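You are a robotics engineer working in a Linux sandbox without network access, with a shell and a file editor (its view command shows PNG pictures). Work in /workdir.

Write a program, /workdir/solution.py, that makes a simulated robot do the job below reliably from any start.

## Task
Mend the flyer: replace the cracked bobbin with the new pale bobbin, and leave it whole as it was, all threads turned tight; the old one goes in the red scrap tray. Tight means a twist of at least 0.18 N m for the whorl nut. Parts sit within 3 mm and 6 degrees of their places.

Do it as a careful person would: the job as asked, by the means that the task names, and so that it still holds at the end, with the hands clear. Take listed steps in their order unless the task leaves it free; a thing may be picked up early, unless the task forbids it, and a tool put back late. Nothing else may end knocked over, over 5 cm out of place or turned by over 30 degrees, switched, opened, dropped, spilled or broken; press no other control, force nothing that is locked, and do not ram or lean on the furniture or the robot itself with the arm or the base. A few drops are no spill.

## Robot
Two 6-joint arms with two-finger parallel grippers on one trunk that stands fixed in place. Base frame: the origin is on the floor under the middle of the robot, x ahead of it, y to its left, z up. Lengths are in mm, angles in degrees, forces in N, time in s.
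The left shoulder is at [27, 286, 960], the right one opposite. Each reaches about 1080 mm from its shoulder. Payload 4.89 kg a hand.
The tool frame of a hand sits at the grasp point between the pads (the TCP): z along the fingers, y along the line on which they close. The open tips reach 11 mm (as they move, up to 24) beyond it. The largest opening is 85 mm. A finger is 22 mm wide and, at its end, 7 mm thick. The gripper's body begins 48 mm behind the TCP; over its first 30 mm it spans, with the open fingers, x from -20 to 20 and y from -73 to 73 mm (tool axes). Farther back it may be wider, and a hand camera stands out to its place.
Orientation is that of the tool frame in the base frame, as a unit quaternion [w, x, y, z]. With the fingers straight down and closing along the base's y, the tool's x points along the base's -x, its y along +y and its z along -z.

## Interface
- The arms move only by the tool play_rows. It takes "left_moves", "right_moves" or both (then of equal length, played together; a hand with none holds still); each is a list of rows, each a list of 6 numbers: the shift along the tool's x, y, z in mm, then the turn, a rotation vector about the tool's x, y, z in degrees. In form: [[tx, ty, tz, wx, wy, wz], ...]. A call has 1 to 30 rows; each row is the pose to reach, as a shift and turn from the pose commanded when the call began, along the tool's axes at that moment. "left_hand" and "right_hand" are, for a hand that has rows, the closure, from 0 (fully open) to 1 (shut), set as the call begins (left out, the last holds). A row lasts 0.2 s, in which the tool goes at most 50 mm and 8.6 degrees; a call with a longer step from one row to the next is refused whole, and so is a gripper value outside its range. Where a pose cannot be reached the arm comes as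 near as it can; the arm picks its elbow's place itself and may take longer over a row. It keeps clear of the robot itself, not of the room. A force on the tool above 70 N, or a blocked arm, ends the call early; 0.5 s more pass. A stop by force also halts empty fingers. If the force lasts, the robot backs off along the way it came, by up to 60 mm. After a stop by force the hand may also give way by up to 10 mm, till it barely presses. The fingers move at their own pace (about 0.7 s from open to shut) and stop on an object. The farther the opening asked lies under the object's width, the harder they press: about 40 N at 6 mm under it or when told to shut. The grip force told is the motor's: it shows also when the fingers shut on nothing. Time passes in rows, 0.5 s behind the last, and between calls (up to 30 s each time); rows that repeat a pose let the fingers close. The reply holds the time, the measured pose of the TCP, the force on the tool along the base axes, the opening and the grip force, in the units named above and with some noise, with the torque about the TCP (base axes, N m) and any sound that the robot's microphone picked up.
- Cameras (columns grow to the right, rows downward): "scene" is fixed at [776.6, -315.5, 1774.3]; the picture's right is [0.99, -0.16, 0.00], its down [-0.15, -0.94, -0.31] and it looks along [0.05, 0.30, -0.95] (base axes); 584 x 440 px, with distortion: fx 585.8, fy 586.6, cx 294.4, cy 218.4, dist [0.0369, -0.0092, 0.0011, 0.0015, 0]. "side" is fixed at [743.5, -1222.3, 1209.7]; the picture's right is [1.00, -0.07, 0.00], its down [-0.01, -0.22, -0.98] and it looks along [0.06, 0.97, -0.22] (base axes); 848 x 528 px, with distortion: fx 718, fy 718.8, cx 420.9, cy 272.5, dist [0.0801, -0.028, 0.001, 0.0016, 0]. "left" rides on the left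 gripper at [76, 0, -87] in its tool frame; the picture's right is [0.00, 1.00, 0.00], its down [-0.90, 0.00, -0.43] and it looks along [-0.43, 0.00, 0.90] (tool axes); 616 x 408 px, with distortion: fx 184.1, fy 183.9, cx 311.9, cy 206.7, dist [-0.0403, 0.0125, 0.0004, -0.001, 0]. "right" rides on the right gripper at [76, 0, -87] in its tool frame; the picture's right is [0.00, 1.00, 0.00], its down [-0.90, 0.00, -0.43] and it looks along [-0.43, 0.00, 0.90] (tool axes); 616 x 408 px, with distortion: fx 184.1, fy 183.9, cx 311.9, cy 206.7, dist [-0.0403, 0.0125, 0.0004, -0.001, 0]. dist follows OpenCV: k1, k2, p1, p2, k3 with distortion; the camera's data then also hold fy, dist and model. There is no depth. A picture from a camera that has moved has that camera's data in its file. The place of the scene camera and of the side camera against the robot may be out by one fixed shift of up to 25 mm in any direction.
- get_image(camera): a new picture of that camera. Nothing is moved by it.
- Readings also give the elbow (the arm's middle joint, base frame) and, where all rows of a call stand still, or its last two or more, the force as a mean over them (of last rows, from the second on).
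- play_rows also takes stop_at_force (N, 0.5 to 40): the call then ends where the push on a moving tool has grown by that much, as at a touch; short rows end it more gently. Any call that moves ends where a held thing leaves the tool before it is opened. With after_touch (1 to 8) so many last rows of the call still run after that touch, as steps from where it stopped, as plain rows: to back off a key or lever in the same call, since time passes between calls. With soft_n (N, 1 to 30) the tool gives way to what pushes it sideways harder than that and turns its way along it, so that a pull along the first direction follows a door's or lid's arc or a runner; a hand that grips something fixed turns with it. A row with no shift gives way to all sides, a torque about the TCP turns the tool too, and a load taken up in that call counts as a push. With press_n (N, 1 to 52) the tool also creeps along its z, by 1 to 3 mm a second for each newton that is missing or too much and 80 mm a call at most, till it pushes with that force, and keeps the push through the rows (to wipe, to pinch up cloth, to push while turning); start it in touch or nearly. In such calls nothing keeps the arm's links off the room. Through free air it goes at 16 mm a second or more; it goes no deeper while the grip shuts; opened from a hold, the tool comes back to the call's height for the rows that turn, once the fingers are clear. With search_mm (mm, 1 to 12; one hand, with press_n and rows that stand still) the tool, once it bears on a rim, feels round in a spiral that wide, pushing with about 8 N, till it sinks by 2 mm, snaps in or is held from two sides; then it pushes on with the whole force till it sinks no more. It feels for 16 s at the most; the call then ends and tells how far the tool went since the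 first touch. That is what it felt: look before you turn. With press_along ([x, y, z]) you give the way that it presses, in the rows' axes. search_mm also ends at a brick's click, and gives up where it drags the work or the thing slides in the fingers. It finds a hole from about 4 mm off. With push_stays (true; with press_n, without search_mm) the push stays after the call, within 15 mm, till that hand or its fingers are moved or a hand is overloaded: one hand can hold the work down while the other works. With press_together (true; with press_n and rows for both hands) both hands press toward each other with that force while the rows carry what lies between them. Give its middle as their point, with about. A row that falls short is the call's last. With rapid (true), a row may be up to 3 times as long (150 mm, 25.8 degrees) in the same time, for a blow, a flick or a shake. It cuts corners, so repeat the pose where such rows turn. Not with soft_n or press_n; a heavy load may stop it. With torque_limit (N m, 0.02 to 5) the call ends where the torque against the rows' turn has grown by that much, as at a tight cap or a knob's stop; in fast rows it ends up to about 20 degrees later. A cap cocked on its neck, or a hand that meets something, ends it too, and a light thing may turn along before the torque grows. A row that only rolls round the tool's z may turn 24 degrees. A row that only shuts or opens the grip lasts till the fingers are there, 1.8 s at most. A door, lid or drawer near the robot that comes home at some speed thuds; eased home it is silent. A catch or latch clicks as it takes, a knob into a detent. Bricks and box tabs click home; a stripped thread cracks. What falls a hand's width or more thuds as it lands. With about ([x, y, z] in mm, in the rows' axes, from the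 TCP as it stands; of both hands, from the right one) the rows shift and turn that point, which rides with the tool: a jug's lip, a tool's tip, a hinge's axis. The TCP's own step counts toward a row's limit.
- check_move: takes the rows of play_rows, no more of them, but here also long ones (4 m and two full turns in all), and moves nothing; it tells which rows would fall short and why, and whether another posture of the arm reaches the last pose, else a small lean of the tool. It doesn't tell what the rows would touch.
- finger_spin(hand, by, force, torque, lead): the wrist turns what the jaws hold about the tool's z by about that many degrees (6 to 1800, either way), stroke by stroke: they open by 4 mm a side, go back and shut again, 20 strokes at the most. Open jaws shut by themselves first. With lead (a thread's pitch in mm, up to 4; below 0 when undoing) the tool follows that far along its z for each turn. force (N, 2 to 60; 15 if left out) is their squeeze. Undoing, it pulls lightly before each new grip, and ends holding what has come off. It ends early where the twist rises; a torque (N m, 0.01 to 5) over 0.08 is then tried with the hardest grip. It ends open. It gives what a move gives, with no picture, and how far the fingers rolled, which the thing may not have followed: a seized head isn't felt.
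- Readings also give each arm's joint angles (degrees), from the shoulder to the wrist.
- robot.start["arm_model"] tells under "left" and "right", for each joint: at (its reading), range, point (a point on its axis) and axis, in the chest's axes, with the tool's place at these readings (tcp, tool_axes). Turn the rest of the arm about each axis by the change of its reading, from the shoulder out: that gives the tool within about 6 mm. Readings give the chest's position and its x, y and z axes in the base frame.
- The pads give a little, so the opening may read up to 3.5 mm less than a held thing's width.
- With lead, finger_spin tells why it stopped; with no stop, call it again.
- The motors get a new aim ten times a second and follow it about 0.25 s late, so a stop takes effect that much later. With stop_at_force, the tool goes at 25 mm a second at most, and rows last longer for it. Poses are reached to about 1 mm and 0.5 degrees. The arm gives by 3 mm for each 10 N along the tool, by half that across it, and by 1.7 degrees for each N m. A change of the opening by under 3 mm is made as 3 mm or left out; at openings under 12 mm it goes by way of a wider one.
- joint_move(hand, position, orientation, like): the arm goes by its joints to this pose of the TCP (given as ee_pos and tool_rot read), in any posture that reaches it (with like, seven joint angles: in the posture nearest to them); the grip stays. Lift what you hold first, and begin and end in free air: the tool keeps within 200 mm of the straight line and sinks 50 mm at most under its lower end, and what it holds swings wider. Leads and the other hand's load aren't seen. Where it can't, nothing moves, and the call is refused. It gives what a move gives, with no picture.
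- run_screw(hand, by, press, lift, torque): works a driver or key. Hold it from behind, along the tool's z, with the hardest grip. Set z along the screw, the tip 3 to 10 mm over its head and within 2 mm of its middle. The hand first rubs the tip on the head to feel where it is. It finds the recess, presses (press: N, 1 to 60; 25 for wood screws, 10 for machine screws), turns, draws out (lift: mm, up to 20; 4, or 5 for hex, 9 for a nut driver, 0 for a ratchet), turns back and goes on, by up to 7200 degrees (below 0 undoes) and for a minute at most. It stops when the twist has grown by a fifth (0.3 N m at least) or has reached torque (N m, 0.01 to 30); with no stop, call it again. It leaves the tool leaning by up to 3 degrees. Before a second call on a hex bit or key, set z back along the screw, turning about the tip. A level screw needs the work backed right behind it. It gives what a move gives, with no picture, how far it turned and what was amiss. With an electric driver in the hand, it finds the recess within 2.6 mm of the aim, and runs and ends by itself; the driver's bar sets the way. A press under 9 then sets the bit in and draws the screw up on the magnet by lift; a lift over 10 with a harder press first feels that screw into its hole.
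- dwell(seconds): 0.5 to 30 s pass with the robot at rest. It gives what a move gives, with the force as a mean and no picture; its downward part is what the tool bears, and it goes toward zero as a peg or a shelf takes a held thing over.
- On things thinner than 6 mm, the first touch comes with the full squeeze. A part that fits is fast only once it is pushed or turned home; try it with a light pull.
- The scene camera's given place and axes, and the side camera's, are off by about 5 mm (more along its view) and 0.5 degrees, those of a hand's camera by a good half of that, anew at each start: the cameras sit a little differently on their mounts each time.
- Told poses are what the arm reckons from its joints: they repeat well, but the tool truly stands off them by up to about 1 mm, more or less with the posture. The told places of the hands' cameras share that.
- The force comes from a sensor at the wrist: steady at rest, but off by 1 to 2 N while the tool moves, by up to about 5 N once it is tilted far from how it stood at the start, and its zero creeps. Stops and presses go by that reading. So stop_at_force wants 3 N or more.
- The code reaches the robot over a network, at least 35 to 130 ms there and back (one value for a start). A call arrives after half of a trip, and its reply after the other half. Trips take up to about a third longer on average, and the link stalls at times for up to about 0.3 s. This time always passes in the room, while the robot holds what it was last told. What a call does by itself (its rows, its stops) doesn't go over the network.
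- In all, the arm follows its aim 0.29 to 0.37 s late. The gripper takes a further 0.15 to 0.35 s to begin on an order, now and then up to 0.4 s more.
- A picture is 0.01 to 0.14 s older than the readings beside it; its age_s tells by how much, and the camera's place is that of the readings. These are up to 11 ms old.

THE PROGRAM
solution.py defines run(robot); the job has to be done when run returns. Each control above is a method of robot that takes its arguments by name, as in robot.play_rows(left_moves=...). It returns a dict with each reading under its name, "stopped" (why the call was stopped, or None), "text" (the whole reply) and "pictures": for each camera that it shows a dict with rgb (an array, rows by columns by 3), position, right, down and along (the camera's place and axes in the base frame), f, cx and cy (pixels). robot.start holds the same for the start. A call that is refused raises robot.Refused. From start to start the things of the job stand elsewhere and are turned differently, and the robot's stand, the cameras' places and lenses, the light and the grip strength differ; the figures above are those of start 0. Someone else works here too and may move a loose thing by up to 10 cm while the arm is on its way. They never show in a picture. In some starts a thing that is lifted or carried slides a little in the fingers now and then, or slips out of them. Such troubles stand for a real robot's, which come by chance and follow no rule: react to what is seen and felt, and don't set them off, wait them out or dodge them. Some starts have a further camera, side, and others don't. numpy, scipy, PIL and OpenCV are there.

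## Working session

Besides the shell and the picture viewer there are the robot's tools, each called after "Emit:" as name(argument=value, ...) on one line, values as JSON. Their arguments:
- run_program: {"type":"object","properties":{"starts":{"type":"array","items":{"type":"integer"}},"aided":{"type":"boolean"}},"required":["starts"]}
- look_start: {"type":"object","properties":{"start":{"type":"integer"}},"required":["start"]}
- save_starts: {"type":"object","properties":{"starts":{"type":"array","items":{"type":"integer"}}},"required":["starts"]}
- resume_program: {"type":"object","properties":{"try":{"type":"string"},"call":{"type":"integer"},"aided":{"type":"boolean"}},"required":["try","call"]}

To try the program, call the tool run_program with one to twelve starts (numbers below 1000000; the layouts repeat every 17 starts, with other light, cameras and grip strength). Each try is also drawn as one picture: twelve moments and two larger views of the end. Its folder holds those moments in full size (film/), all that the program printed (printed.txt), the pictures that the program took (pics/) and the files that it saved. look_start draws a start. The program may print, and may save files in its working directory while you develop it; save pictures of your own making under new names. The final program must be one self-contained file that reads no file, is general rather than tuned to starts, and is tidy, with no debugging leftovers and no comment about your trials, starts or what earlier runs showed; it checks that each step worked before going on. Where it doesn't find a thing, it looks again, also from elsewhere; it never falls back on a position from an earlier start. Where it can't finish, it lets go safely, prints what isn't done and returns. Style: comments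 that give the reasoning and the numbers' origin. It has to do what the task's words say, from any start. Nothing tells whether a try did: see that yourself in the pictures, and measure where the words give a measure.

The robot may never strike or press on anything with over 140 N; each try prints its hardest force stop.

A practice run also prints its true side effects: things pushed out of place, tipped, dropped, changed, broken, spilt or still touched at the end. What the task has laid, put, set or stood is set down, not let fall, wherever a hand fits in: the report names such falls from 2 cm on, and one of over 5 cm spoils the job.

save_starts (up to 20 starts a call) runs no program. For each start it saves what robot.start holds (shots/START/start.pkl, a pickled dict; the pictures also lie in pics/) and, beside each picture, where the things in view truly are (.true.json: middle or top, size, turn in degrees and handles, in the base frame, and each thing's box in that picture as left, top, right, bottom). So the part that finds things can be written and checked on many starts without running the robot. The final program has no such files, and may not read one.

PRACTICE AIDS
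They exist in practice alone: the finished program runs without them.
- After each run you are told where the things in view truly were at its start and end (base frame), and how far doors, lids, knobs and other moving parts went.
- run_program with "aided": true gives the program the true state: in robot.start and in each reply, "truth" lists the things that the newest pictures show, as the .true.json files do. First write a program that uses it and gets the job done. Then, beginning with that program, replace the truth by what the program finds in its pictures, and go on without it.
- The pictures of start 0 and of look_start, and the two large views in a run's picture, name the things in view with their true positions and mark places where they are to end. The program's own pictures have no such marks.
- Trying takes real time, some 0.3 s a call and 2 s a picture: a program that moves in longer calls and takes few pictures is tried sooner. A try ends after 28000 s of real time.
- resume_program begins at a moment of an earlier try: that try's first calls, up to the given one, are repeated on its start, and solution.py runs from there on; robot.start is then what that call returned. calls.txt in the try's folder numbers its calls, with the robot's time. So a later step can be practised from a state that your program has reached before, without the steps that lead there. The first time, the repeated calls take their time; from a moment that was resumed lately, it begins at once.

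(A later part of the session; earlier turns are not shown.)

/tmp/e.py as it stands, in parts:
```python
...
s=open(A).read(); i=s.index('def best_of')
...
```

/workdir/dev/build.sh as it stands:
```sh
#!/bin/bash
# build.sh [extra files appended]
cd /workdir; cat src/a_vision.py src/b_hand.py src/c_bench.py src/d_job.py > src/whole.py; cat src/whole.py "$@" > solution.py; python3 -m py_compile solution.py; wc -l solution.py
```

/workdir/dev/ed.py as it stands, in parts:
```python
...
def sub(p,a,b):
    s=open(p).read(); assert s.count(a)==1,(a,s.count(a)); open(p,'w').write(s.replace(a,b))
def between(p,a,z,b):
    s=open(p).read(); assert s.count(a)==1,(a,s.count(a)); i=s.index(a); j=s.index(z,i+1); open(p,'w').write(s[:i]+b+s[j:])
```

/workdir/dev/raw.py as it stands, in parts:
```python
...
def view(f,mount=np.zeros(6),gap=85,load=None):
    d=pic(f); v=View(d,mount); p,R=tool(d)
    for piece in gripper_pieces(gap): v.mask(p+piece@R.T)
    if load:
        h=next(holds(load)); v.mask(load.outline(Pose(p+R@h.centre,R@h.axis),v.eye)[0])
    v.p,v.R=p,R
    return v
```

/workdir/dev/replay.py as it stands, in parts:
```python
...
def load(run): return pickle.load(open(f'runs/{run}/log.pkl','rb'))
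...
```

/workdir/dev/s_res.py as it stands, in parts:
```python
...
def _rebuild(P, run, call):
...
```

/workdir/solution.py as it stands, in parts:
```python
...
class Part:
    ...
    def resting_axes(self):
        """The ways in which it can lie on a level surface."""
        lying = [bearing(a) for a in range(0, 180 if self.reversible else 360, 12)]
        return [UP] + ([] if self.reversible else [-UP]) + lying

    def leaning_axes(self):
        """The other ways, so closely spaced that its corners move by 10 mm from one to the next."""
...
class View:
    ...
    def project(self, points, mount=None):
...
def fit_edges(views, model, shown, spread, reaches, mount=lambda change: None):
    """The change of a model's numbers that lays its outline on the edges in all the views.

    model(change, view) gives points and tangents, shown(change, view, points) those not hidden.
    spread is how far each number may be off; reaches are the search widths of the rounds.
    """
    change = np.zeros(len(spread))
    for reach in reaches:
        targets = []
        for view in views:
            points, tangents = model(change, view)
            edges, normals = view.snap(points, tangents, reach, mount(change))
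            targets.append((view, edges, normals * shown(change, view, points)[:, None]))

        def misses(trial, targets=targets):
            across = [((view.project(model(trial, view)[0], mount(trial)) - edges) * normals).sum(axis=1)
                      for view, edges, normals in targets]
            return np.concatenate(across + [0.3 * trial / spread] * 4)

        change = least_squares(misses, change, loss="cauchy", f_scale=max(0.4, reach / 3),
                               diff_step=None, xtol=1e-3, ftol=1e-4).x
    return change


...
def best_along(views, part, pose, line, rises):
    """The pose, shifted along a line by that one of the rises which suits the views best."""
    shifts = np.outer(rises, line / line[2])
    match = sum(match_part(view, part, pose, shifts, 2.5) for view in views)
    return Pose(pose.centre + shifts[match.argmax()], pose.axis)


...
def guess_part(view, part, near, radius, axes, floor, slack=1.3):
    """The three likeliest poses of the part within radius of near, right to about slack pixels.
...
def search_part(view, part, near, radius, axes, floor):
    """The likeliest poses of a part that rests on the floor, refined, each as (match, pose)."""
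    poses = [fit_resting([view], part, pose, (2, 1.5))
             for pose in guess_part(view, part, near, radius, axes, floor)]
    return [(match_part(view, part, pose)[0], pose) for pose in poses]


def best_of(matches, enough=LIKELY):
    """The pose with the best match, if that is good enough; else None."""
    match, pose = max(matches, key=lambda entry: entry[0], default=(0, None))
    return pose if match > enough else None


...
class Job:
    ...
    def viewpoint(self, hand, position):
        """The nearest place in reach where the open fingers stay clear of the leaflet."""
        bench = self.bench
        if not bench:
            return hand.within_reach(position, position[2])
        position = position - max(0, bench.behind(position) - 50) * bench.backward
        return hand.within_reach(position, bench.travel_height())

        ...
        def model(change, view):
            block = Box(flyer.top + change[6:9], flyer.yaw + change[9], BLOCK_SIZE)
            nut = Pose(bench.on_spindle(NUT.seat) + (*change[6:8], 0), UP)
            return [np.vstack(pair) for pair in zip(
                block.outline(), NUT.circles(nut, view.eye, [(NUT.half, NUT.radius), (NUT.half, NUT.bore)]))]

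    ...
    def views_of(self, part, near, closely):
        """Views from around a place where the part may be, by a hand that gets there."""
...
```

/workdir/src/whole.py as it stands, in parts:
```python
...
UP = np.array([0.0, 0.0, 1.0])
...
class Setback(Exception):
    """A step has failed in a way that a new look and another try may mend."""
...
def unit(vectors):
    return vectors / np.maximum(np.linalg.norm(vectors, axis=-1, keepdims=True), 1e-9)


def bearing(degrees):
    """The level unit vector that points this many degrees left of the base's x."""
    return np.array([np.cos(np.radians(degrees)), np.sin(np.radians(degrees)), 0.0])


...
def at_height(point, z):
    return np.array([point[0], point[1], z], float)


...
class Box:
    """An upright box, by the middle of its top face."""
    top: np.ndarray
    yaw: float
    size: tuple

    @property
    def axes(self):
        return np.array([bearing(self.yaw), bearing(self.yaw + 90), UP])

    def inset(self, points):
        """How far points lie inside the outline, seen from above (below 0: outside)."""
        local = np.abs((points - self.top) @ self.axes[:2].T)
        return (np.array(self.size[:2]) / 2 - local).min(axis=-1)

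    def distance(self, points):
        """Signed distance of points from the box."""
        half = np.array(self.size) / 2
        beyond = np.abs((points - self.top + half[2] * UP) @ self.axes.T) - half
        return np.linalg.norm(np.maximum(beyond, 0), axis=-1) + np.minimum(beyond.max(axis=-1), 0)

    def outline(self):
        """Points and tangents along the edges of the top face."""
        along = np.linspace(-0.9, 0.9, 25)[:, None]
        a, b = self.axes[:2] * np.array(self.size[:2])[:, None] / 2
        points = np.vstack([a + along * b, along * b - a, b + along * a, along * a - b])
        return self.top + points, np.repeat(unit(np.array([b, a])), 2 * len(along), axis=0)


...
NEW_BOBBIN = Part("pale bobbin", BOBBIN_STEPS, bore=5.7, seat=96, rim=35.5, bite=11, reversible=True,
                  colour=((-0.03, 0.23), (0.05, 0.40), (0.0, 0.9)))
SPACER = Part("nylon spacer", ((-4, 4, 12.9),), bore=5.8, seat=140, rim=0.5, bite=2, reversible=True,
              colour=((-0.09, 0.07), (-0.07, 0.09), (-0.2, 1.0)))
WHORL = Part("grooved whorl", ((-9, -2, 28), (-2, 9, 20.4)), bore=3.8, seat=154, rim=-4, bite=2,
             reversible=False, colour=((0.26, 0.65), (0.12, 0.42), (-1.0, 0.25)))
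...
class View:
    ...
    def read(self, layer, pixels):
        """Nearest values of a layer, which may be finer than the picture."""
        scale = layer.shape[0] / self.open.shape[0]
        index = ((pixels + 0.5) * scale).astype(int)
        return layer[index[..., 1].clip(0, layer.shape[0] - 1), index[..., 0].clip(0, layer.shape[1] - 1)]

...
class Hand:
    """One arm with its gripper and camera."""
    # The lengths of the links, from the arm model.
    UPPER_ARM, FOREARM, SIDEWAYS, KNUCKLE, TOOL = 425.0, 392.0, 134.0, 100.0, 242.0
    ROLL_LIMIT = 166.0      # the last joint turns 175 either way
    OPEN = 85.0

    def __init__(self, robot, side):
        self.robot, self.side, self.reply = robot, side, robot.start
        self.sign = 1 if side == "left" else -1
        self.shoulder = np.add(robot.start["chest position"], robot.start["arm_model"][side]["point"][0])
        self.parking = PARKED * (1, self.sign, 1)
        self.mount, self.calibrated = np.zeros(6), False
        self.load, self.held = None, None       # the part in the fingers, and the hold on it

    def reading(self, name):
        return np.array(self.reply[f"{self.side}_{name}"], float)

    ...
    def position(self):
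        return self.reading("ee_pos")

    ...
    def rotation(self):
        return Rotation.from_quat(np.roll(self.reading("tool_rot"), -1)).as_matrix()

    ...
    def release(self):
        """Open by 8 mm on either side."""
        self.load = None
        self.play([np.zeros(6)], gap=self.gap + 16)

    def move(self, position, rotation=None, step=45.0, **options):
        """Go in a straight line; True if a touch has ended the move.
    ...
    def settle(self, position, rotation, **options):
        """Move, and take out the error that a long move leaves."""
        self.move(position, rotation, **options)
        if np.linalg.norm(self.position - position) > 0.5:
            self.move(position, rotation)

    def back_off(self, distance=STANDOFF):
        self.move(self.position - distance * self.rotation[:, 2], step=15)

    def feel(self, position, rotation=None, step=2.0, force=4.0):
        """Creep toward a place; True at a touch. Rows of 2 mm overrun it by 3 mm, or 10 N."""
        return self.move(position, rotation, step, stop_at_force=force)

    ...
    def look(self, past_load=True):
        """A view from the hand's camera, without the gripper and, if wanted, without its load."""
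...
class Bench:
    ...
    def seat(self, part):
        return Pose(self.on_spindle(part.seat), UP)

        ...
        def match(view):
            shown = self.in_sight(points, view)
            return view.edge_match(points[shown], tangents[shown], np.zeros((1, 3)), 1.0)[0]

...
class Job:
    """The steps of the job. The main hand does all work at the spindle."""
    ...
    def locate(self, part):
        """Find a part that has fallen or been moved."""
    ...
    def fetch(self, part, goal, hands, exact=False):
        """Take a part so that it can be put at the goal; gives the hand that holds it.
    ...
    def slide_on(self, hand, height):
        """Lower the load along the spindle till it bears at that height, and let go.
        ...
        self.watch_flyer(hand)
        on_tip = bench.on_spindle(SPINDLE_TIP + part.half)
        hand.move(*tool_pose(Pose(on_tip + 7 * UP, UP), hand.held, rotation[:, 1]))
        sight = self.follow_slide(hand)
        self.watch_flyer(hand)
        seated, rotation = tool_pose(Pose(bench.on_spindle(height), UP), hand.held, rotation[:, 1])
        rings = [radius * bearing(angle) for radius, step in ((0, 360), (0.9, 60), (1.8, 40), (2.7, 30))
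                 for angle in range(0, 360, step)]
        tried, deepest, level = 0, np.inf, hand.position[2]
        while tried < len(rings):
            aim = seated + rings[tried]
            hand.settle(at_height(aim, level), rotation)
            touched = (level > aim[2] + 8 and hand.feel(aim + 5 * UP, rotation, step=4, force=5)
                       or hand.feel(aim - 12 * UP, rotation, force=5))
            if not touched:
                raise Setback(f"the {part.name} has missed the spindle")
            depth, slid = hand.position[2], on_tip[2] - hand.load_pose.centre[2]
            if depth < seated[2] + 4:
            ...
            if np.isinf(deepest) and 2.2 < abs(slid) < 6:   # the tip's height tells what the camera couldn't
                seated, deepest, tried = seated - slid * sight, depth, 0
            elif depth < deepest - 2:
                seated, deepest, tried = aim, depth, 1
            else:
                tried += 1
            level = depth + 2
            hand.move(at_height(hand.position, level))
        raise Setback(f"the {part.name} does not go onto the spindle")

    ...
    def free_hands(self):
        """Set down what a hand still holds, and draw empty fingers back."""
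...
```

```bash
cd /workdir && cat dev/ed.py; grep -n -E "^\[" runs/034_start216/out.txt | grep -E "pick|slide_on|set_down|screw" | cut -c1-200
```

```text
A,B,C,D=['/workdir/src/'+n for n in('a_vision.py','b_hand.py','c_bench.py','d_job.py')]
def sub(p,a,b):
    s=open(p).read(); assert s.count(a)==1,(a,s.count(a)); open(p,'w').write(s.replace(a,b))
def between(p,a,z,b):
    s=open(p).read(); assert s.count(a)==1,(a,s.count(a)); i=s.index(a); j=s.index(z,i+1); open(p,'w').write(s[:i]+b+s[j:])
93:[23-92 t172.1] unscrew[] -> None 
94:[18-92 t172.1] pick[right,whorl nut,Hold([ 0.   0.  19.6],[ 0.  0. -1.],25.2,8)] -> True truth [613.0, -55.0, 928.0] 0 held Hold([-0.2  0.2 19. ],[ 0. -0. -1.],25.2,8.0) at [614.  -54.6 928.5]
104:[92-101 t185.3] set_down[right,Pose([563.8 129.7 765.3],[0. 0. 1.])] -> None 
114:[101-108 t199.9] pick[right,grooved whorl,Hold([ 0.   0.  13.7],[ 0.  0. -1.],56,8)] -> True truth [614.0, -54.0, 902.0] 1 held Hold([ 0.   0.  13.7],[ 0.  0. -1.],56,8.0) at [613.7 -54.1 902.3]
124:[108-117 t214.1] set_down[right,Pose([788.8 -65.3 767.3],[0. 0. 1.])] -> None 
133:[117-123 t224.5] pick[right,nylon spacer,Hold([ 0.   0.  22.1],[ 0.  0. -1.],25.8,8)] -> True truth [614.0, -54.0, 888.0] 0 held Hold([ 0.2  0.1 22.1],[-0. -0. -1.],25.8,8.0) at [613.3 -53.8 888.3
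143:[123-132 t239.1] set_down[right,Pose([458.8  69.7 762.3],[0. 0. 1.])] -> None 
153:[135-140 t255.1] pick[right,cracked bobbin,Hold([ 6.2  0.  43.7],[-0.17  0.   -0.98],56,8)] -> True truth [614.0, -55.0, 844.0] 0 held Hold([ 6.6  0.7 43.7],[-0.17  0.   -0.99],56,8.0) at [613.9 -
164:[140-150 t274.6] set_down[right,Pose([ 904.2 -181.5  802.3],[0. 0. 1.])] -> None 
175:[151-160 t288.8] pick[right,pale bobbin,Hold([ 0.   0.  44.2],[ 0.  0. -1.],56,8)] -> True truth [707.0, 117.0, 833.0] 0 held Hold([ 0.   0.6 43.9],[-0. -0. -1.],56,8.0) at [706.5 117.7 833.5]
188:[160-172 t308.1] slide_on[right,96] -> None 
205:[182-191 t333.3] pick[right,nylon spacer,Hold([ 0.   0.  22.1],[ 0.  0. -1.],25.8,8)] -> True truth [459.0, 69.0, 797.0] 0 held Hold([ 0.   0.2 21.7],[ 0.   -0.01 -1.  ],25.8,8.0) at [458.9  69.8 
217:[191-202 t346.7] slide_on[right,140] -> None 
234:[212-221 t373.4] pick[right,grooved whorl,Hold([ 0.   0.  13.7],[ 0.  0. -1.],56,8)] -> True truth [790.0, -65.0, 802.0] 0 held Hold([-0.7  0.4 14.1],[ 0.  0. -1.],56,8.0) at [790.  -63.9 802.3]
247:[221-233 t387.6] slide_on[right,154] -> None 
264:[243-252 t414.2] pick[right,whorl nut,Hold([ 0.   0.  19.6],[ 0.  0. -1.],25.2,8)] -> True truth [562.0, 131.0, 800.0] 1 held Hold([-1.   0.4 19.1],[ 0.  0. -1.],25.2,8.0) at [562.6 131.4 800.8]
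276:[252-263 t426.3] slide_on[right,176.0] -> None 
336:[263-321 t561.4] screw_on[] -> None 
```

```bash
cd /workdir && cp -r src /tmp/src_before && python3 - <<'EOF'
import sys; sys.path.insert(0,'dev')
from ed import *
sub(B,'''    ROLL_LIMIT = 166.0      # the last joint turns 175 either way
''','''    ROLL_LIMIT = 166.0      # the last joint turns 175 either way
    SENSOR = 160.0          # from the wrist's force sensor to the TCP
''')
sub(B,'''    @property
    def load_pose(self):''','''    @property
    def bending(self):
        """The moment at the wrist's sensor, as a vector along the sideways push that causes it."""
        pointing = self.rotation[:, 2]
        moment = self.reading("moment") + np.cross(pointing, self.reading("contact_force")) * self.SENSOR / 1000
        return np.cross(moment, pointing)

    @property
    def load_pose(self):''')
between(D,'''        tried, deepest, level = 0, np.inf, hand.position[2]
''','''        raise Setback(f"the {part.name} does not go''','''        tried, deepest, level, idle = 0, np.inf, hand.position[2], hand.bending
        for _ in range(len(rings) + 10):
            aim = seated + rings[tried % len(rings)]
            hand.settle(at_height(aim, level), rotation)
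            touched = (level > aim[2] + 8 and hand.feel(aim + 5 * UP, rotation, step=4, force=5)
                       or hand.feel(aim - 12 * UP, rotation, force=5))
            if not touched:
                raise Setback(f"the {part.name} has missed the spindle")
            depth, slid = hand.position[2], on_tip[2] - hand.load_pose.centre[2]
            if depth < seated[2] + 4:
                bench.stack[part] = height
                hand.release()
                hand.back_off()
                return
            if np.isinf(deepest) and 2.2 < abs(slid) < 6:   # the tip's height tells what the camera couldn't
                seated, deepest, tried = seated - slid * sight, depth, 0
            elif depth < deepest - 2:
                seated, deepest, tried = aim, depth, 1
            else:
                tried += 1
            level = depth + 2
            hand.move(at_height(hand.position, level))
            # What pushes sideways now is the spindle's flank: give way to it. 0.15 N m is under 1 N.
            push = at_height(hand.bending - idle, 0)
            if np.linalg.norm(push) > FLANK:
                seated, tried = seated + 0.6 * unit(push), 0
''')
EOF
cat > dev/s_x.py <<'EOF'
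FLANK = 0.15
def _scenario(P):
    global FLANK
    job, hand, b = _rebuild(P, '034_start216', 151)
    wf = Job.watch_flyer; off = [np.zeros(3)]
    def w(s, h):
        b.flyer.top = b.flyer.top - off[0]; wf(s, h); off[0] = want if h.load else np.zeros(3); b.flyer.top = b.flyer.top + off[0]
    Job.watch_flyer = w
    play = Hand.play; REC = []
    def pl(s, *a, **k):
        r = play(s, *a, **k); REC.append((s.position, s.rotation[:, 2], s.reading('contact_force'), s.reading('moment'))); print('      bend', s.bending.round(2)); return r
    Hand.play = pl
    for ang, rad in ((90, 0.3), (0, 1.5), (200, 2.0), (270, 3.0), (90, 1.2)):
        for FLANK in (0.15, 9):
            want = rad * bearing(ang)
            try:
                h = job.fetch(NEW_BOBBIN, b.seat(NEW_BOBBIN), [hand], exact=True)
                n0, f0 = P.n, np.array(P.T['spinning flyer']['centre'])
                job.slide_on(h, NEW_BOBBIN.seat); hand.look()
                print('@', ang, rad, FLANK, 'calls', n0, P.n - n0, 'flyer moved', np.array(P.T['spinning flyer']['centre']) - f0, P.T['pale bobbin']['centre'])
            except Setback as e:
                print('@', ang, rad, FLANK, 'SETBACK', e); want = np.zeros(3); job.free_hands(); job.locate(NEW_BOBBIN)
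    _pickle.dump(REC, open('rec.pkl', 'wb'))
EOF
dev/build.sh dev/harness.py dev/s_res.py dev/s_x.py
```

```text
1758 solution.py
```

Emit:
resume_program(try="034_start216", call=151, aided=true)

```text
start 216: the program ran to its end; ended at 787 s after 381 calls; force stops 0; side effects: none; picture: runs/037_start216/film.png
truly, at the start (base frame, mm): spinning flyer middle [608.0, -58.0, 836.0], turned -71.0 degrees; pale bobbin middle [707.0, 117.0, 788.0], turned -81.0 degrees; nylon spacer middle [614.0, -56.0, 888.0], turned -71.0 degrees; grooved whorl middle [614.0, -56.0, 902.0], turned -71.0 degrees; whorl nut middle [614.0, -56.0, 918.0], turned -71.0 degrees; cracked bobbin middle [614.0, -56.0, 844.0], turned -71.0 degrees; red scrap tray top [907.0, -182.0, 752.0], turned -134.0 degrees; blue work board middle [699.0, -52.0, 744.0], turned -44.0 degrees
truly, at the end (base frame, mm): spinning flyer middle [616.0, -55.0, 836.0], turned -70.0 degrees; pale bobbin middle [622.0, -53.0, 844.0], turned -19.0 degrees; nylon spacer middle [459.0, 70.0, 752.0], turned -55.0 degrees; grooved whorl middle [790.0, -65.0, 757.0], turned -70.0 degrees; whorl nut middle [563.0, 131.0, 755.0], turned 2.0 degrees; cracked bobbin middle [905.0, -181.0, 792.0], turned -85.0 degrees; red scrap tray top [907.0, -182.0, 752.0], turned -134.0 degrees; blue work board middle [699.0, -51.0, 744.0], turned -44.0 degrees; scrap tray middle [907.0, -182.0, 763.0], turned -44.0 degrees; flyer leaflet middle [988.0, 131.0, 873.0], turned -57.0 degrees
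```

```bash
cd /workdir && grep -E '^@|CRASH|Error' runs/037_start216/out.txt | cut -c1-200; python3 - <<'EOF'
import pickle, numpy as np
R=pickle.load(open('runs/037_start216/rec.pkl','rb'))
free=[r for r in R if r[0][2]>1012]
F=np.array([r[2] for r in free]); M=np.array([r[3] for r in free])
print(len(F), F.std(0), M.std(0), np.polyfit(F[:,0],M[:,1],1), np.polyfit(F[:,1],M[:,0],1))
for L in (0.12,.14,.15,.16,.18,.2): print(L, (M[:,1]-L*F[:,0]).std().round(3), (M[:,0]+L*F[:,1]).std().round(3))
EOF
```

```text
@ 90 0.3 0.15 calls 9 25 flyer moved [0. 0. 0.] [614.0, -55.0, 844.0]
@ 90 0.3 9 calls 40 16 flyer moved [0. 0. 0.] [615.0, -54.0, 844.0]
@ 0 1.5 0.15 calls 62 40 flyer moved [1. 0. 0.] [615.0, -55.0, 844.0]
@ 0 1.5 9 calls 108 34 flyer moved [3. 2. 0.] [618.0, -53.0, 844.0]
@ 200 2.0 0.15 calls 148 29 flyer moved [-1.  0.  0.] [618.0, -53.0, 844.0]
@ 200 2.0 9 calls 183 23 flyer moved [0. 0. 0.] [618.0, -53.0, 844.0]
@ 270 3.0 0.15 calls 212 24 flyer moved [ 0. -1.  0.] [617.0, -53.0, 844.0]
@ 270 3.0 9 calls 242 39 flyer moved [ 5. -1.  0.] [622.0, -54.0, 844.0]
@ 90 1.2 0.15 calls 287 23 flyer moved [0. 0. 0.] [622.0, -55.0, 844.0]
@ 90 1.2 9 calls 316 65 flyer moved [0. 2. 0.] [622.0, -53.0, 844.0]
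56 [0.36941418 0.4432458  0.46743097] [0.06280411 0.05408327 0.00957649] [ 0.14341527 -0.02209786] [-0.13865156 -0.01579011]
0.12 0.014 0.015
0.14 0.011 0.013
0.15 0.011 0.014
0.16 0.012 0.016
0.18 0.017 0.022
0.2 0.024 0.03
```

```bash
cd /workdir && python3 - <<'EOF'
import re
L=open('runs/037_start216/out.txt').read().split('\n')
for i,l in enumerate(L):
    m=re.match(r'   \. (\d+) t\S+ r (\S+) n(\d+) p(\[.*?\]) F(\[.*?\])(.*)',l)
    if m and (14<int(m[1])<33 or 67<int(m[1])<101 or 217<int(m[1])<236):
        print(m[1],m[2].replace('<slide_on','').replace('<_scenario',''),m[4],m[5],L[i+1].strip(),'T' if 'force' in m[6] else '')
EOF
```

```text
16 pl<move<settle [614.0, -53.3, 1016.1] [1.0, 0.5, -0.5] bend [0.03 0.02 0.  ] 
17 pl<move<feel [613.8, -53.7, 973.7] [0.8, 0.1, -0.9] bend [-0.   -0.16  0.  ] T
18 pl<move [613.9, -53.7, 976.4] [1.0, 0.5, -1.1] bend [0.02 0.   0.  ] 
19 pl<move<settle [615.0, -52.8, 975.3] [0.1, -0.4, 0.9] bend [-0.01 -0.09  0.  ] 
20 pl<move<settle [614.9, -53.8, 975.5] [0.7, 0.2, 0.2] bend [ 0.02 -0.02  0.  ] 
21 pl<move<feel [614.5, -53.8, 929.1] [0.8, 0.1, -1.1] bend [-0.01 -0.08  0.  ] T
22 pl<move [614.9, -53.5, 930.7] [-0.8, -2.6, -1.8] bend [-0.18 -0.56  0.  ] 
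23 pl<move<settle [614.5, -53.9, 931.3] [0.2, -0.8, -0.8] bend [-0.05 -0.24  0.  ] 
24 pl<move<feel [614.9, -54.1, 925.4] [-0.8, 0.2, -0.4] bend [-0.11 -0.06 -0.  ] T
25 pl<move [614.4, -54.0, 926.8] [-0.9, -2.0, -1.3] bend [-0.22 -0.44 -0.  ] 
26 pl<move<settle [614.5, -54.1, 927.3] [-2.0, -0.7, -0.8] bend [-0.57 -0.17 -0.  ] 
27 pl<move<feel [615.0, -54.1, 901.3] [0.2, 0.0, -0.4] bend [-0.06  0.01 -0.  ] T
28 pl<move [615.0, -54.5, 902.4] [-1.8, 0.3, -1.6] bend [-0.43  0.01 -0.  ] 
29 pl<move<settle [614.1, -54.4, 903.7] [1.1, 0.3, 0.1] bend [ 0.04 -0.    0.  ] 
30 pl<move<feel [614.2, -54.2, 893.2] [0.8, 0.5, 0.5] bend [ 0.03 -0.01  0.  ] 
31 pl<move<feel [614.0, -54.3, 888.1] [0.4, 0.7, 1.5] bend [-0.01  0.06 -0.  ] T
32 pl<release [614.0, -54.3, 888.1] [0.8, -0.1, 0.1] bend [ 0.03 -0.01  0.  ] 
68 pl<move [616.0, -52.5, 1016.6] [0.1, -0.2, 0.7] bend [ 0.02 -0.02 -0.  ] 
71 pl<move<settle [615.9, -53.4, 1016.7] [0.4, 0.1, 0.2] bend [ 0.02 -0.   -0.  ] 
72 pl<move<settle [615.8, -52.4, 1016.7] [0.1, -0.2, -0.2] bend [ 0.02 -0.   -0.  ] 
73 pl<move<feel [615.4, -52.7, 975.3] [-0.5, -0.5, -0.5] bend [-0.16 -0.13  0.  ] T
74 pl<move [616.5, -52.8, 977.4] [0.6, -0.4, -1.5] bend [ 0.03 -0.03 -0.  ] 
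75 pl<move<settle [616.5, -52.8, 977.3] [0.8, -0.3, -1.6] bend [ 0.04 -0.02 -0.  ] 
76 pl<move<feel [615.7, -52.7, 975.4] [-0.4, 0.0, -0.1] bend [-0.14 -0.02  0.  ] T
77 pl<move [616.9, -53.3, 977.4] [0.0, 0.1, 0.1] bend [-0. -0. -0.] 
78 pl<move<settle [615.9, -51.9, 977.3] [0.1, -0.5, -0.4] bend [ 0.02 -0.03 -0.  ] 
79 pl<move<feel [615.4, -52.1, 975.4] [-0.3, -0.4, -0.2] bend [-0.2  -0.12  0.  ] T
80 pl<move [615.4, -51.3, 977.3] [1.0, -0.1, -0.7] bend [ 0.03 -0.02 -0.  ] 
81 pl<move<settle [616.2, -52.5, 977.3] [0.9, -0.1, -0.4] bend [ 0.02 -0.02 -0.  ] 
82 pl<move<settle [615.5, -52.3, 978.1] [0.7, 0.0, 0.0] bend [ 0.03 -0.01 -0.  ] 
83 pl<move<feel [615.2, -52.3, 974.7] [-0.9, -0.7, 0.0] bend [-0.04 -0.25 -0.  ] T
84 pl<move [615.3, -51.1, 976.7] [0.0, 0.5, 0.3] bend [ 0.02 -0.01 -0.  ] 
85 pl<move<settle [614.9, -53.3, 976.4] [0.9, 1.0, -0.5] bend [ 0.02  0.01 -0.  ] 
86 pl<move<settle [614.7, -53.4, 977.5] [0.6, 0.6, -0.2] bend [ 0.04  0.01 -0.  ] 
87 pl<move<feel [614.8, -52.7, 935.0] [0.7, -0.4, 0.1] bend [ 0.02 -0.11 -0.  ] T
88 pl<move [614.6, -52.6, 937.2] [0.2, -0.3, -0.4] bend [ 0.01 -0.05 -0.  ] 
89 pl<move<settle [615.0, -52.6, 937.2] [-2.4, -0.8, 0.5] bend [-0.5  -0.19  0.  ] 
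90 pl<move<settle [615.9, -52.6, 937.2] [-3.1, -1.6, 0.9] bend [-0.76 -0.34  0.01] 
91 pl<move<feel [615.7, -52.8, 914.6] [-3.4, -1.2, -1.0] bend [-0.8  -0.07  0.01] T
92 pl<move [615.8, -52.9, 916.7] [-3.2, -0.3, -1.8] bend [-0.72 -0.11  0.01] 
93 pl<move<settle [615.4, -52.4, 916.6] [-4.5, -1.4, -0.8] bend [-1.   -0.32  0.  ] 
94 pl<move<feel [615.3, -52.8, 906.1] [-3.6, -0.3, -1.0] bend [-0.76 -0.03  0.  ] T
95 pl<move [615.5, -52.8, 907.1] [-3.0, -1.2, -1.2] bend [-0.71 -0.32 -0.  ] 
96 pl<move<settle [615.5, -52.9, 909.1] [-2.7, 0.1, -1.6] bend [-0.61 -0.04  0.  ] 
97 pl<move<settle [615.1, -52.8, 909.2] [0.0, 0.4, -0.3] bend [-0.11  0.   -0.  ] 
98 pl<move<feel [615.2, -53.5, 893.2] [0.1, 0.3, 0.0] bend [ 0.03 -0.01 -0.  ] 
99 pl<move<feel [615.0, -53.2, 888.4] [0.0, -0.5, 1.9] bend [-0.03  0.    0.  ] T
100 pl<release [615.0, -53.2, 888.4] [0.5, -0.1, 0.8] bend [ 0.03 -0.02 -0.  ] 
218 pl<move [617.3, -54.1, 1016.6] [0.5, -1.0, 0.2] bend [ 0.04 -0.03  0.  ] 
221 pl<move<settle [617.2, -54.0, 1016.5] [0.2, -0.8, 0.7] bend [ 0.02 -0.04  0.  ] 
222 pl<move<settle [616.2, -52.8, 1016.4] [1.0, -0.4, 0.2] bend [ 0.04 -0.02  0.  ] 
223 pl<move<feel [617.1, -52.9, 938.4] [0.1, 2.1, 1.6] bend [-0.09  0.51 -0.  ] 
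224 pl<move<feel [616.7, -52.5, 907.5] [0.4, 3.0, -0.7] bend [ 0.01  0.59 -0.  ] T
225 pl<move [616.9, -52.4, 909.7] [0.7, 3.5, -1.3] bend [ 0.06  0.63 -0.  ] 
226 pl<move<settle [617.2, -52.8, 909.9] [2.4, 5.6, 0.5] bend [ 0.3   1.03 -0.  ] 
227 pl<move<settle [617.2, -53.2, 909.7] [1.9, 6.1, 0.0] bend [ 0.22  1.04 -0.01] 
228 pl<move<feel [617.0, -52.9, 902.3] [1.0, 4.2, -1.2] bend [ 0.16  0.73 -0.01] T
229 pl<move [616.7, -52.9, 904.6] [1.4, 4.0, -1.6] bend [ 0.13  0.69 -0.01] 
230 pl<move<settle [616.7, -53.0, 904.7] [1.3, 3.7, -1.4] bend [ 0.12  0.65 -0.01] 
231 pl<move<settle [617.0, -53.1, 904.8] [1.5, 0.5, 0.1] bend [ 0.11  0.08 -0.  ] 
232 pl<move<feel [616.5, -52.6, 894.5] [2.6, 0.0, 1.1] bend [ 0.39  0.13 -0.  ] 
233 pl<move<feel [616.6, -52.1, 888.8] [0.4, -0.8, 0.6] bend [ 0.09 -0.01 -0.  ] T
234 pl<release [616.6, -52.2, 888.8] [0.1, -0.1, 1.2] bend [ 0.03 -0.04  0.  ] 
235 pl<move<back_off [616.5, -52.4, 934.0] [0.9, -0.2, 0.6] bend [ 0.03 -0.03  0.  ] 
```

```bash
cd /workdir && python3 - <<'EOF'
import sys; sys.path.insert(0,'dev')
from ed import *
sub(B,'SENSOR = 160.0 ','SENSOR = 140.0 ')
sub(B,'''"""The moment at the wrist's sensor, as a vector along the sideways push that causes it."""''',
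'''"""The moment at the sensor, as a vector along the sideways push; far less noisy than the force."""''')
sub(D,'''            # What pushes sideways now is the spindle's flank: give way to it. 0.15 N m is under 1 N.
            push = at_height(hand.bending - idle, 0)
            if np.linalg.norm(push) > FLANK:
                seated, tried = seated + 0.6 * unit(push), 0
''','''            # What still pushes, by 1 N or more, is the spindle's flank. Arm and pads give 2 mm a N m.
            push = at_height(hand.bending - idle, 0)
            if np.linalg.norm(push) > 0.15:
                seated, tried = seated + 2 * push, 0
''')
EOF
cat > dev/s_x.py <<'EOF'
def _scenario(P):
    job, hand, b = _rebuild(P, '034_start216', 151)
    wf = Job.watch_flyer; off = [np.zeros(3)]
    def w(s, h):
        b.flyer.top = b.flyer.top - off[0]; wf(s, h); off[0] = want if h.load else np.zeros(3); b.flyer.top = b.flyer.top + off[0]
    Job.watch_flyer = w
    play = Hand.play
    def pl(s, *a, **k):
        r = play(s, *a, **k); print('      bend', s.bending.round(2)); return r
    Hand.play = pl
    for part in (NEW_BOBBIN, SPACER, WHORL):
        for ang, rad in ((0, 1.5), (200, 2.0), (270, 3.5), (90, 1.5)):
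            want = rad * bearing(ang)
            try:
                h = job.fetch(part, b.seat(part), [hand], exact=True)
                n0, f0 = P.n, np.array(P.T['spinning flyer']['centre'])
                job.slide_on(h, part.seat); hand.look()
                print('@', part.name, ang, rad, 'calls', n0, P.n - n0, 'flyer moved', np.array(P.T['spinning flyer']['centre']) - f0, P.T[part.name]['centre'])
            except Setback as e:
                print('@', part.name, ang, rad, 'SETBACK', e); want = np.zeros(3); job.free_hands(); job.locate(part)
EOF
dev/build.sh dev/harness.py dev/s_res.py dev/s_x.py
```

```text
1755 solution.py
```

Emit:
resume_program(try="034_start216", call=151, aided=true)

```text
start 216: the program ran to its end; ended at 819 s after 454 calls; force stops 0; side effects: none; picture: runs/038_start216/film.png
truly, at the start (base frame, mm): spinning flyer middle [608.0, -58.0, 836.0], turned -71.0 degrees; pale bobbin middle [707.0, 117.0, 788.0], turned -81.0 degrees; nylon spacer middle [614.0, -56.0, 888.0], turned -71.0 degrees; grooved whorl middle [614.0, -56.0, 902.0], turned -71.0 degrees; whorl nut middle [614.0, -56.0, 918.0], turned -71.0 degrees; cracked bobbin middle [614.0, -56.0, 844.0], turned -71.0 degrees; red scrap tray top [907.0, -182.0, 752.0], turned -134.0 degrees; blue work board middle [699.0, -52.0, 744.0], turned -44.0 degrees
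truly, at the end (base frame, mm): spinning flyer middle [608.0, -57.0, 836.0], turned -70.0 degrees; pale bobbin middle [613.0, -55.0, 844.0], turned -18.0 degrees; nylon spacer middle [613.0, -54.0, 888.0], turned -64.0 degrees; grooved whorl middle [614.0, -54.0, 902.0], turned -69.0 degrees; whorl nut middle [563.0, 130.0, 755.0], turned 2.0 degrees; cracked bobbin middle [905.0, -181.0, 792.0], turned -85.0 degrees; red scrap tray top [907.0, -182.0, 752.0], turned -134.0 degrees; blue work board middle [699.0, -52.0, 744.0], turned -44.0 degrees; scrap tray middle [907.0, -182.0, 763.0], turned -44.0 degrees; flyer leaflet middle [988.0, 131.0, 873.0], turned -57.0 degrees
```

```bash
cd /workdir && grep -E '^@|CRASH|Error' runs/038_start216/out.txt | cut -c1-200
```

```text
@ pale bobbin 0 1.5 calls 9 31 flyer moved [0. 0. 0.] [614.0, -55.0, 844.0]
@ pale bobbin 200 2.0 calls 46 22 flyer moved [0. 0. 0.] [614.0, -55.0, 844.0]
@ pale bobbin 270 3.5 calls 74 27 flyer moved [0. 0. 0.] [614.0, -54.0, 844.0]
@ pale bobbin 90 1.5 calls 107 46 flyer moved [0. 0. 0.] [614.0, -55.0, 844.0]
@ nylon spacer 0 1.5 calls 162 13 flyer moved [0. 0. 0.] [615.0, -54.0, 888.0]
@ nylon spacer 200 2.0 calls 181 27 flyer moved [0. 0. 0.] [615.0, -55.0, 888.0]
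@ nylon spacer 270 3.5 calls 214 26 flyer moved [0. 0. 0.] [614.0, -55.0, 888.0]
@ nylon spacer 90 1.5 calls 246 43 flyer moved [0. 0. 0.] [614.0, -54.0, 888.0]
@ grooved whorl 0 1.5 calls 298 24 flyer moved [0. 0. 0.] [614.0, -54.0, 902.0]
@ grooved whorl 200 2.0 calls 328 21 flyer moved [0. 0. 0.] [614.0, -55.0, 902.0]
@ grooved whorl 270 3.5 calls 355 80 flyer moved [0. 0. 0.] [614.0, -54.0, 902.0]
@ grooved whorl 90 1.5 calls 441 13 flyer moved [0. 0. 0.] [614.0, -54.0, 902.0]
```

```bash
cd /workdir && dev/build.sh && awk 'length>112{print FILENAME": "FNR": "length": "$0}' src/[a-d]_*.py; python3 - <<'EOF'
import ast,re,collections
s=open('solution.py').read(); t=ast.parse(s)
words=collections.Counter(re.findall(r'[A-Za-z_]\w*',s))
for n in ast.walk(t):
    if isinstance(n,(ast.FunctionDef,ast.ClassDef)) and words[n.name]<2: print('unused',n.name)
    if isinstance(n,ast.FunctionDef):
        st={x.id for x in ast.walk(n) if isinstance(x,ast.Name) and isinstance(x.ctx,ast.Store)}|{a.arg for a in n.args.args}
        ld={x.id for x in ast.walk(n) if isinstance(x,ast.Name) and isinstance(x.ctx,ast.Load)}
        if st-ld-{'_','self'}: print(n.name,st-ld-{'_','self'})
for n in t.body:
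    if isinstance(n,ast.Assign):
        for x in ast.walk(n):
            if isinstance(x,ast.Name) and isinstance(x.ctx,ast.Store) and words[x.id]<2: print('unused',x.id)
EOF
grep -n -i -E "trial|earlier|start [0-9]|debug|truth|aided|pickle|open\(" solution.py
```

```text
1630 solution.py
src/c_bench.py: 164: 114:             guesses = guess_part(view, part, near, 30, part.resting_axes() + part.leaning_axes(), self.floor, 2.5)
src/c_bench.py: 165: 115:             rough += [best_along(views, part, pose, view.eye - pose.centre, range(-30, 50, 2)) for pose in guesses]
src/c_bench.py: 256: 113:     for clearance, pitch, bite, shift in product((8, 4), pitches, (part.bite, part.bite / 3), (0, -3, 3, -6, 6)):
src/d_job.py: 160: 115:                            for match, pose in search_part(view, part, place, 170, part.resting_axes(), bench.floor)
unused run
shown {'change'}
402:        def misses(trial, targets=targets):
403:            across = [((view.project(model(trial, view)[0], mount(trial)) - edges) * normals).sum(axis=1)
405:            return np.concatenate(across + [0.3 * trial / spread] * 4)
```

```bash
cd /workdir && python3 - <<'EOF'
import sys; sys.path.insert(0,'dev')
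from ed import *
sub(C,'''            guesses = guess_part(view, part, near, 30, part.resting_axes() + part.leaning_axes(), self.floor, 2.5)
            rough += [best_along(views, part, pose, view.eye - pose.centre, range(-30, 50, 2)) for pose in guesses]
''','''            axes = part.resting_axes() + part.leaning_axes()
            rough += [best_along(views, part, pose, view.eye - pose.centre, range(-30, 50, 2))
                      for pose in guess_part(view, part, near, 30, axes, self.floor, 2.5)]
''')
sub(C,'''    for clearance, pitch, bite, shift in product((8, 4), pitches, (part.bite, part.bite / 3), (0, -3, 3, -6, 6)):
''','''    bites = part.bite, part.bite / 3
    for clearance, pitch, bite, shift in product((8, 4), pitches, bites, (0, -3, 3, -6, 6)):
''')
sub(D,'''        bench = self.bench
        for place in places:
            pose = best_of((match, pose) for view in self.views_of(part, place, closely=False)
                           for match, pose in search_part(view, part, place, 170, part.resting_axes(), bench.floor)
''','''        bench, axes = self.bench, part.resting_axes()
        for place in places:
            pose = best_of((match, pose) for view in self.views_of(part, place, closely=False)
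                           for match, pose in search_part(view, part, place, 170, axes, bench.floor)
''')
sub(A,'''        def misses(trial, targets=targets):
            across = [((view.project(model(trial, view)[0], mount(trial)) - edges) * normals).sum(axis=1)''','''        def misses(guess, targets=targets):
            across = [((view.project(model(guess, view)[0], mount(guess)) - edges) * normals).sum(axis=1)''')
sub(A,'[0.3 * trial / spread]','[0.3 * guess / spread]')
sub(A,'''f_scale=max(0.4, reach / 3),
                               diff_step=None, xtol=1e-3, ftol=1e-4).x''','''f_scale=max(0.4, reach / 3),
                               xtol=1e-3, ftol=1e-4).x''')
sub(D,'Arm and pads give 2 mm a N m.','The hand gives 2 mm for 1 N m.')
EOF
dev/build.sh; cp solution.py dev/cand_039.py
```

```text
1632 solution.py
```

Emit:
run_program(starts=[221,222,223,224,225,226,227,228,229])

```text
start 221: the program ran to its end; ended at 626 s after 350 calls; force stops 0; side effects: none; picture: runs/039_start221/film.png
truly, at the start (base frame, mm): spinning flyer middle [764.0, -48.0, 836.0], turned -45.0 degrees; pale bobbin middle [856.0, 84.0, 788.0], turned 9.0 degrees; nylon spacer middle [768.0, -43.0, 888.0], turned -45.0 degrees; grooved whorl middle [768.0, -43.0, 902.0], turned -45.0 degrees; whorl nut middle [768.0, -43.0, 918.0], turned -45.0 degrees; cracked bobbin middle [768.0, -43.0, 844.0], turned -45.0 degrees; red scrap tray top [953.0, -110.0, 752.0], turned -137.0 degrees
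truly, at the end (base frame, mm): spinning flyer middle [764.0, -49.0, 836.0], turned -45.0 degrees; pale bobbin middle [768.0, -43.0, 844.0], turned -51.0 degrees; nylon spacer middle [768.0, -44.0, 888.0], turned -46.0 degrees; grooved whorl middle [769.0, -44.0, 902.0], turned -45.0 degrees; whorl nut middle [769.0, -44.0, 918.0], turned 13.0 degrees; cracked bobbin middle [952.0, -111.0, 792.0], turned -30.0 degrees; red scrap tray top [953.0, -111.0, 752.0], turned -137.0 degrees
The whorl nut is turned on with 0.38 N m.
The flyer is mended, and the cracked bobbin is in the scrap tray.

start 222: the program ran to its end; ended at 664 s after 367 calls; force stops 0; side effects: none; picture: runs/039_start222/film.png
truly, at the start (base frame, mm): spinning flyer middle [724.0, -13.0, 836.0], turned -41.0 degrees; pale bobbin middle [599.0, 256.0, 788.0], turned -136.0 degrees; nylon spacer middle [728.0, -8.0, 888.0], turned -41.0 degrees; grooved whorl middle [728.0, -8.0, 902.0], turned -41.0 degrees; whorl nut middle [728.0, -8.0, 918.0], turned -41.0 degrees; cracked bobbin middle [728.0, -8.0, 844.0], turned -41.0 degrees; red scrap tray top [905.0, -112.0, 752.0], turned -134.0 degrees
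truly, at the end (base frame, mm): spinning flyer middle [714.0, -17.0, 836.0], turned -28.0 degrees; pale bobbin middle [718.0, -12.0, 844.0], turned 164.0 degrees; nylon spacer middle [717.0, -12.0, 888.0], turned -42.0 degrees; grooved whorl middle [717.0, -11.0, 902.0], turned -42.0 degrees; whorl nut middle [717.0, -11.0, 918.0], turned 10.0 degrees; cracked bobbin middle [903.0, -112.0, 792.0], turned 41.0 degrees; red scrap tray top [905.0, -112.0, 752.0], turned -134.0 degrees
Setback: the cracked bobbin has slipped out of the fingers.
The whorl nut is turned on with 0.39 N m.
The flyer is mended, and the cracked bobbin is in the scrap tray.

start 223: the program ran to its end; ended at 615 s after 352 calls; force stops 0; side effects: none; picture: runs/039_start223/film.png
truly, at the start (base frame, mm): spinning flyer middle [571.0, 34.0, 836.0], turned -92.0 degrees; pale bobbin middle [633.0, 187.0, 788.0], turned 16.0 degrees; nylon spacer middle [578.0, 34.0, 888.0], turned -92.0 degrees; grooved whorl middle [578.0, 34.0, 902.0], turned -92.0 degrees; whorl nut middle [578.0, 34.0, 918.0], turned -92.0 degrees; cracked bobbin middle [578.0, 34.0, 844.0], turned -92.0 degrees; red scrap tray top [871.0, -79.0, 752.0], turned -131.0 degrees
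truly, at the end (base frame, mm): spinning flyer middle [571.0, 34.0, 836.0], turned -93.0 degrees; pale bobbin middle [578.0, 33.0, 844.0], turned -38.0 degrees; nylon spacer middle [578.0, 34.0, 888.0], turned -93.0 degrees; grooved whorl middle [578.0, 34.0, 902.0], turned -94.0 degrees; whorl nut middle [578.0, 34.0, 918.0], turned -30.0 degrees; cracked bobbin middle [872.0, -76.0, 792.0], turned -61.0 degrees; red scrap tray top [871.0, -79.0, 752.0], turned -131.0 degrees
The whorl nut is turned on with 0.38 N m.
The flyer is mended, and the cracked bobbin is in the scrap tray.

start 224: the program ran to its end; ended at 628 s after 367 calls; force stops 0; side effects: none; picture: runs/039_start224/film.png
truly, at the start (base frame, mm): spinning flyer middle [774.0, -63.0, 836.0], turned -55.0 degrees; pale bobbin middle [820.0, 126.0, 788.0], turned -27.0 degrees; nylon spacer middle [779.0, -59.0, 888.0], turned -55.0 degrees; grooved whorl middle [779.0, -59.0, 902.0], turned -55.0 degrees; whorl nut middle [779.0, -59.0, 918.0], turned -55.0 degrees; cracked bobbin middle [779.0, -59.0, 844.0], turned -55.0 degrees; red scrap tray top [1008.0, -133.0, 752.0], turned -133.0 degrees
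truly, at the end (base frame, mm): spinning flyer middle [771.0, -65.0, 836.0], turned -55.0 degrees; pale bobbin middle [776.0, -61.0, 844.0], turned -103.0 degrees; nylon spacer middle [777.0, -61.0, 888.0], turned -56.0 degrees; grooved whorl middle [776.0, -61.0, 902.0], turned -57.0 degrees; whorl nut middle [776.0, -61.0, 918.0], turned 10.0 degrees; cracked bobbin middle [1007.0, -129.0, 792.0], turned -9.0 degrees; red scrap tray top [1008.0, -133.0, 752.0], turned -133.0 degrees
The whorl nut is turned on with 0.37 N m.
The flyer is mended, and the cracked bobbin is in the scrap tray.

start 225: the program ran to its end; ended at 667 s after 365 calls; force stops 0; side effects: none; picture: runs/039_start225/film.png
truly, at the start (base frame, mm): spinning flyer middle [459.0, -477.0, 836.0], turned -130.0 degrees; pale bobbin middle [494.0, -318.0, 788.0], turned 117.0 degrees; nylon spacer middle [463.0, -481.0, 888.0], turned -130.0 degrees; grooved whorl middle [463.0, -481.0, 902.0], turned -130.0 degrees; whorl nut middle [463.0, -481.0, 918.0], turned -130.0 degrees; cracked bobbin middle [463.0, -481.0, 844.0], turned -130.0 degrees; red scrap tray top [486.0, -684.0, 752.0], turned 180.0 degrees; blue work board middle [437.0, -444.0, 744.0], turned -90.0 degrees; scrap tray middle [486.0, -684.0, 763.0], turned -90.0 degrees; flyer leaflet middle [745.0, -546.0, 873.0], turned -86.0 degrees
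truly, at the end (base frame, mm): spinning flyer middle [458.0, -476.0, 836.0], turned -130.0 degrees; pale bobbin middle [463.0, -480.0, 844.0], turned 146.0 degrees; nylon spacer middle [464.0, -481.0, 888.0], turned -131.0 degrees; grooved whorl middle [463.0, -480.0, 902.0], turned -131.0 degrees; whorl nut middle [463.0, -480.0, 918.0], turned -73.0 degrees; cracked bobbin middle [484.0, -683.0, 792.0], turned -145.0 degrees; red scrap tray top [486.0, -684.0, 752.0], turned 180.0 degrees; blue work board middle [437.0, -443.0, 744.0], turned -90.0 degrees
Setback: the whorl nut has slipped out of the fingers.
The whorl nut is turned on with 0.38 N m.
The flyer is mended, and the cracked bobbin is in the scrap tray.

start 226: the program ran to its end; ended at 782 s after 443 calls; force stops 0; side effects: none; picture: runs/039_start226/film.png
truly, at the start (base frame, mm): spinning flyer middle [836.0, 161.0, 836.0], turned -47.0 degrees; pale bobbin middle [628.0, 354.0, 788.0], turned -19.0 degrees; nylon spacer middle [841.0, 165.0, 888.0], turned -47.0 degrees; grooved whorl middle [841.0, 165.0, 902.0], turned -47.0 degrees; whorl nut middle [841.0, 165.0, 918.0], turned -47.0 degrees; cracked bobbin middle [841.0, 165.0, 844.0], turned -47.0 degrees; red scrap tray top [968.0, -14.0, 752.0], turned -136.0 degrees
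truly, at the end (base frame, mm): spinning flyer middle [835.0, 161.0, 836.0], turned -47.0 degrees; pale bobbin middle [839.0, 165.0, 844.0], turned -66.0 degrees; nylon spacer middle [839.0, 165.0, 888.0], turned -47.0 degrees; grooved whorl middle [839.0, 166.0, 902.0], turned -51.0 degrees; whorl nut middle [839.0, 166.0, 918.0], turned 17.0 degrees; cracked bobbin middle [965.0, -14.0, 792.0], turned -141.0 degrees; red scrap tray top [968.0, -13.0, 752.0], turned -136.0 degrees
Setback: the cracked bobbin has slipped out of the fingers.
Setback: the fingers met something on their way to the pale bobbin.
The whorl nut is turned on with 0.39 N m.
The flyer is mended, and the cracked bobbin is in the scrap tray.

start 227: the program ran to its end; ended at 623 s after 346 calls; force stops 0; side effects: none; picture: runs/039_start227/film.png
truly, at the start (base frame, mm): spinning flyer middle [819.0, -112.0, 836.0], turned -36.0 degrees; pale bobbin middle [770.0, 150.0, 788.0], turned 86.0 degrees; nylon spacer middle [822.0, -107.0, 888.0], turned -36.0 degrees; grooved whorl middle [822.0, -107.0, 902.0], turned -36.0 degrees; whorl nut middle [822.0, -107.0, 918.0], turned -36.0 degrees; cracked bobbin middle [822.0, -107.0, 844.0], turned -36.0 degrees; red scrap tray top [988.0, -218.0, 752.0], turned -134.0 degrees
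truly, at the end (base frame, mm): spinning flyer middle [819.0, -114.0, 836.0], turned -37.0 degrees; pale bobbin middle [822.0, -108.0, 844.0], turned 27.0 degrees; nylon spacer middle [822.0, -109.0, 888.0], turned -36.0 degrees; grooved whorl middle [822.0, -109.0, 902.0], turned -37.0 degrees; whorl nut middle [822.0, -108.0, 918.0], turned 2.0 degrees; cracked bobbin middle [985.0, -218.0, 792.0], turned -21.0 degrees; red scrap tray top [988.0, -218.0, 752.0], turned -134.0 degrees
The whorl nut is turned on with 0.38 N m.
The flyer is mended, and the cracked bobbin is in the scrap tray.

start 228: the program ran to its end; ended at 611 s after 359 calls; force stops 0; side effects: none; picture: runs/039_start228/film.png
truly, at the start (base frame, mm): spinning flyer middle [662.0, -153.0, 836.0], turned -88.0 degrees; pale bobbin middle [639.0, 41.0, 788.0], turned -72.0 degrees; grooved whorl middle [669.0, -153.0, 902.0], turned -87.0 degrees; whorl nut middle [669.0, -153.0, 918.0], turned -87.0 degrees; cracked bobbin middle [669.0, -153.0, 844.0], turned -88.0 degrees; red scrap tray top [855.0, -238.0, 752.0], turned -137.0 degrees
truly, at the end (base frame, mm): spinning flyer middle [662.0, -153.0, 836.0], turned -88.0 degrees; pale bobbin middle [669.0, -152.0, 844.0], turned -28.0 degrees; grooved whorl middle [669.0, -153.0, 902.0], turned -88.0 degrees; whorl nut middle [669.0, -153.0, 918.0], turned -19.0 degrees; cracked bobbin middle [855.0, -241.0, 792.0], turned -103.0 degrees; red scrap tray top [855.0, -238.0, 752.0], turned -137.0 degrees
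The whorl nut is turned on with 0.37 N m.
The flyer is mended, and the cracked bobbin is in the scrap tray.

start 229: the program ran to its end; ended at 622 s after 373 calls; force stops 0; side effects: none; picture: runs/039_start229/film.png
truly, at the start (base frame, mm): spinning flyer middle [571.0, -10.0, 836.0], turned 6.0 degrees; pale bobbin middle [579.0, 256.0, 788.0], turned 140.0 degrees; nylon spacer middle [570.0, -4.0, 888.0], turned 6.0 degrees; grooved whorl middle [570.0, -4.0, 902.0], turned 6.0 degrees; whorl nut middle [570.0, -4.0, 918.0], turned 6.0 degrees; cracked bobbin middle [570.0, -4.0, 844.0], turned 6.0 degrees; red scrap tray top [848.0, -155.0, 752.0], turned -135.0 degrees; blue work board middle [644.0, -18.0, 744.0], turned -45.0 degrees
truly, at the end (base frame, mm): spinning flyer middle [572.0, -10.0, 836.0], turned 7.0 degrees; pale bobbin middle [571.0, -3.0, 844.0], turned 110.0 degrees; nylon spacer middle [571.0, -3.0, 888.0], turned 6.0 degrees; grooved whorl middle [571.0, -4.0, 902.0], turned -5.0 degrees; whorl nut middle [571.0, -4.0, 918.0], turned 54.0 degrees; cracked bobbin middle [849.0, -158.0, 792.0], turned -9.0 degrees; red scrap tray top [848.0, -154.0, 752.0], turned -135.0 degrees
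Setback: the grooved whorl has slipped out of the fingers.
The whorl nut is turned on with 0.39 N m.
The flyer is mended, and the cracked bobbin is in the scrap tray.
```

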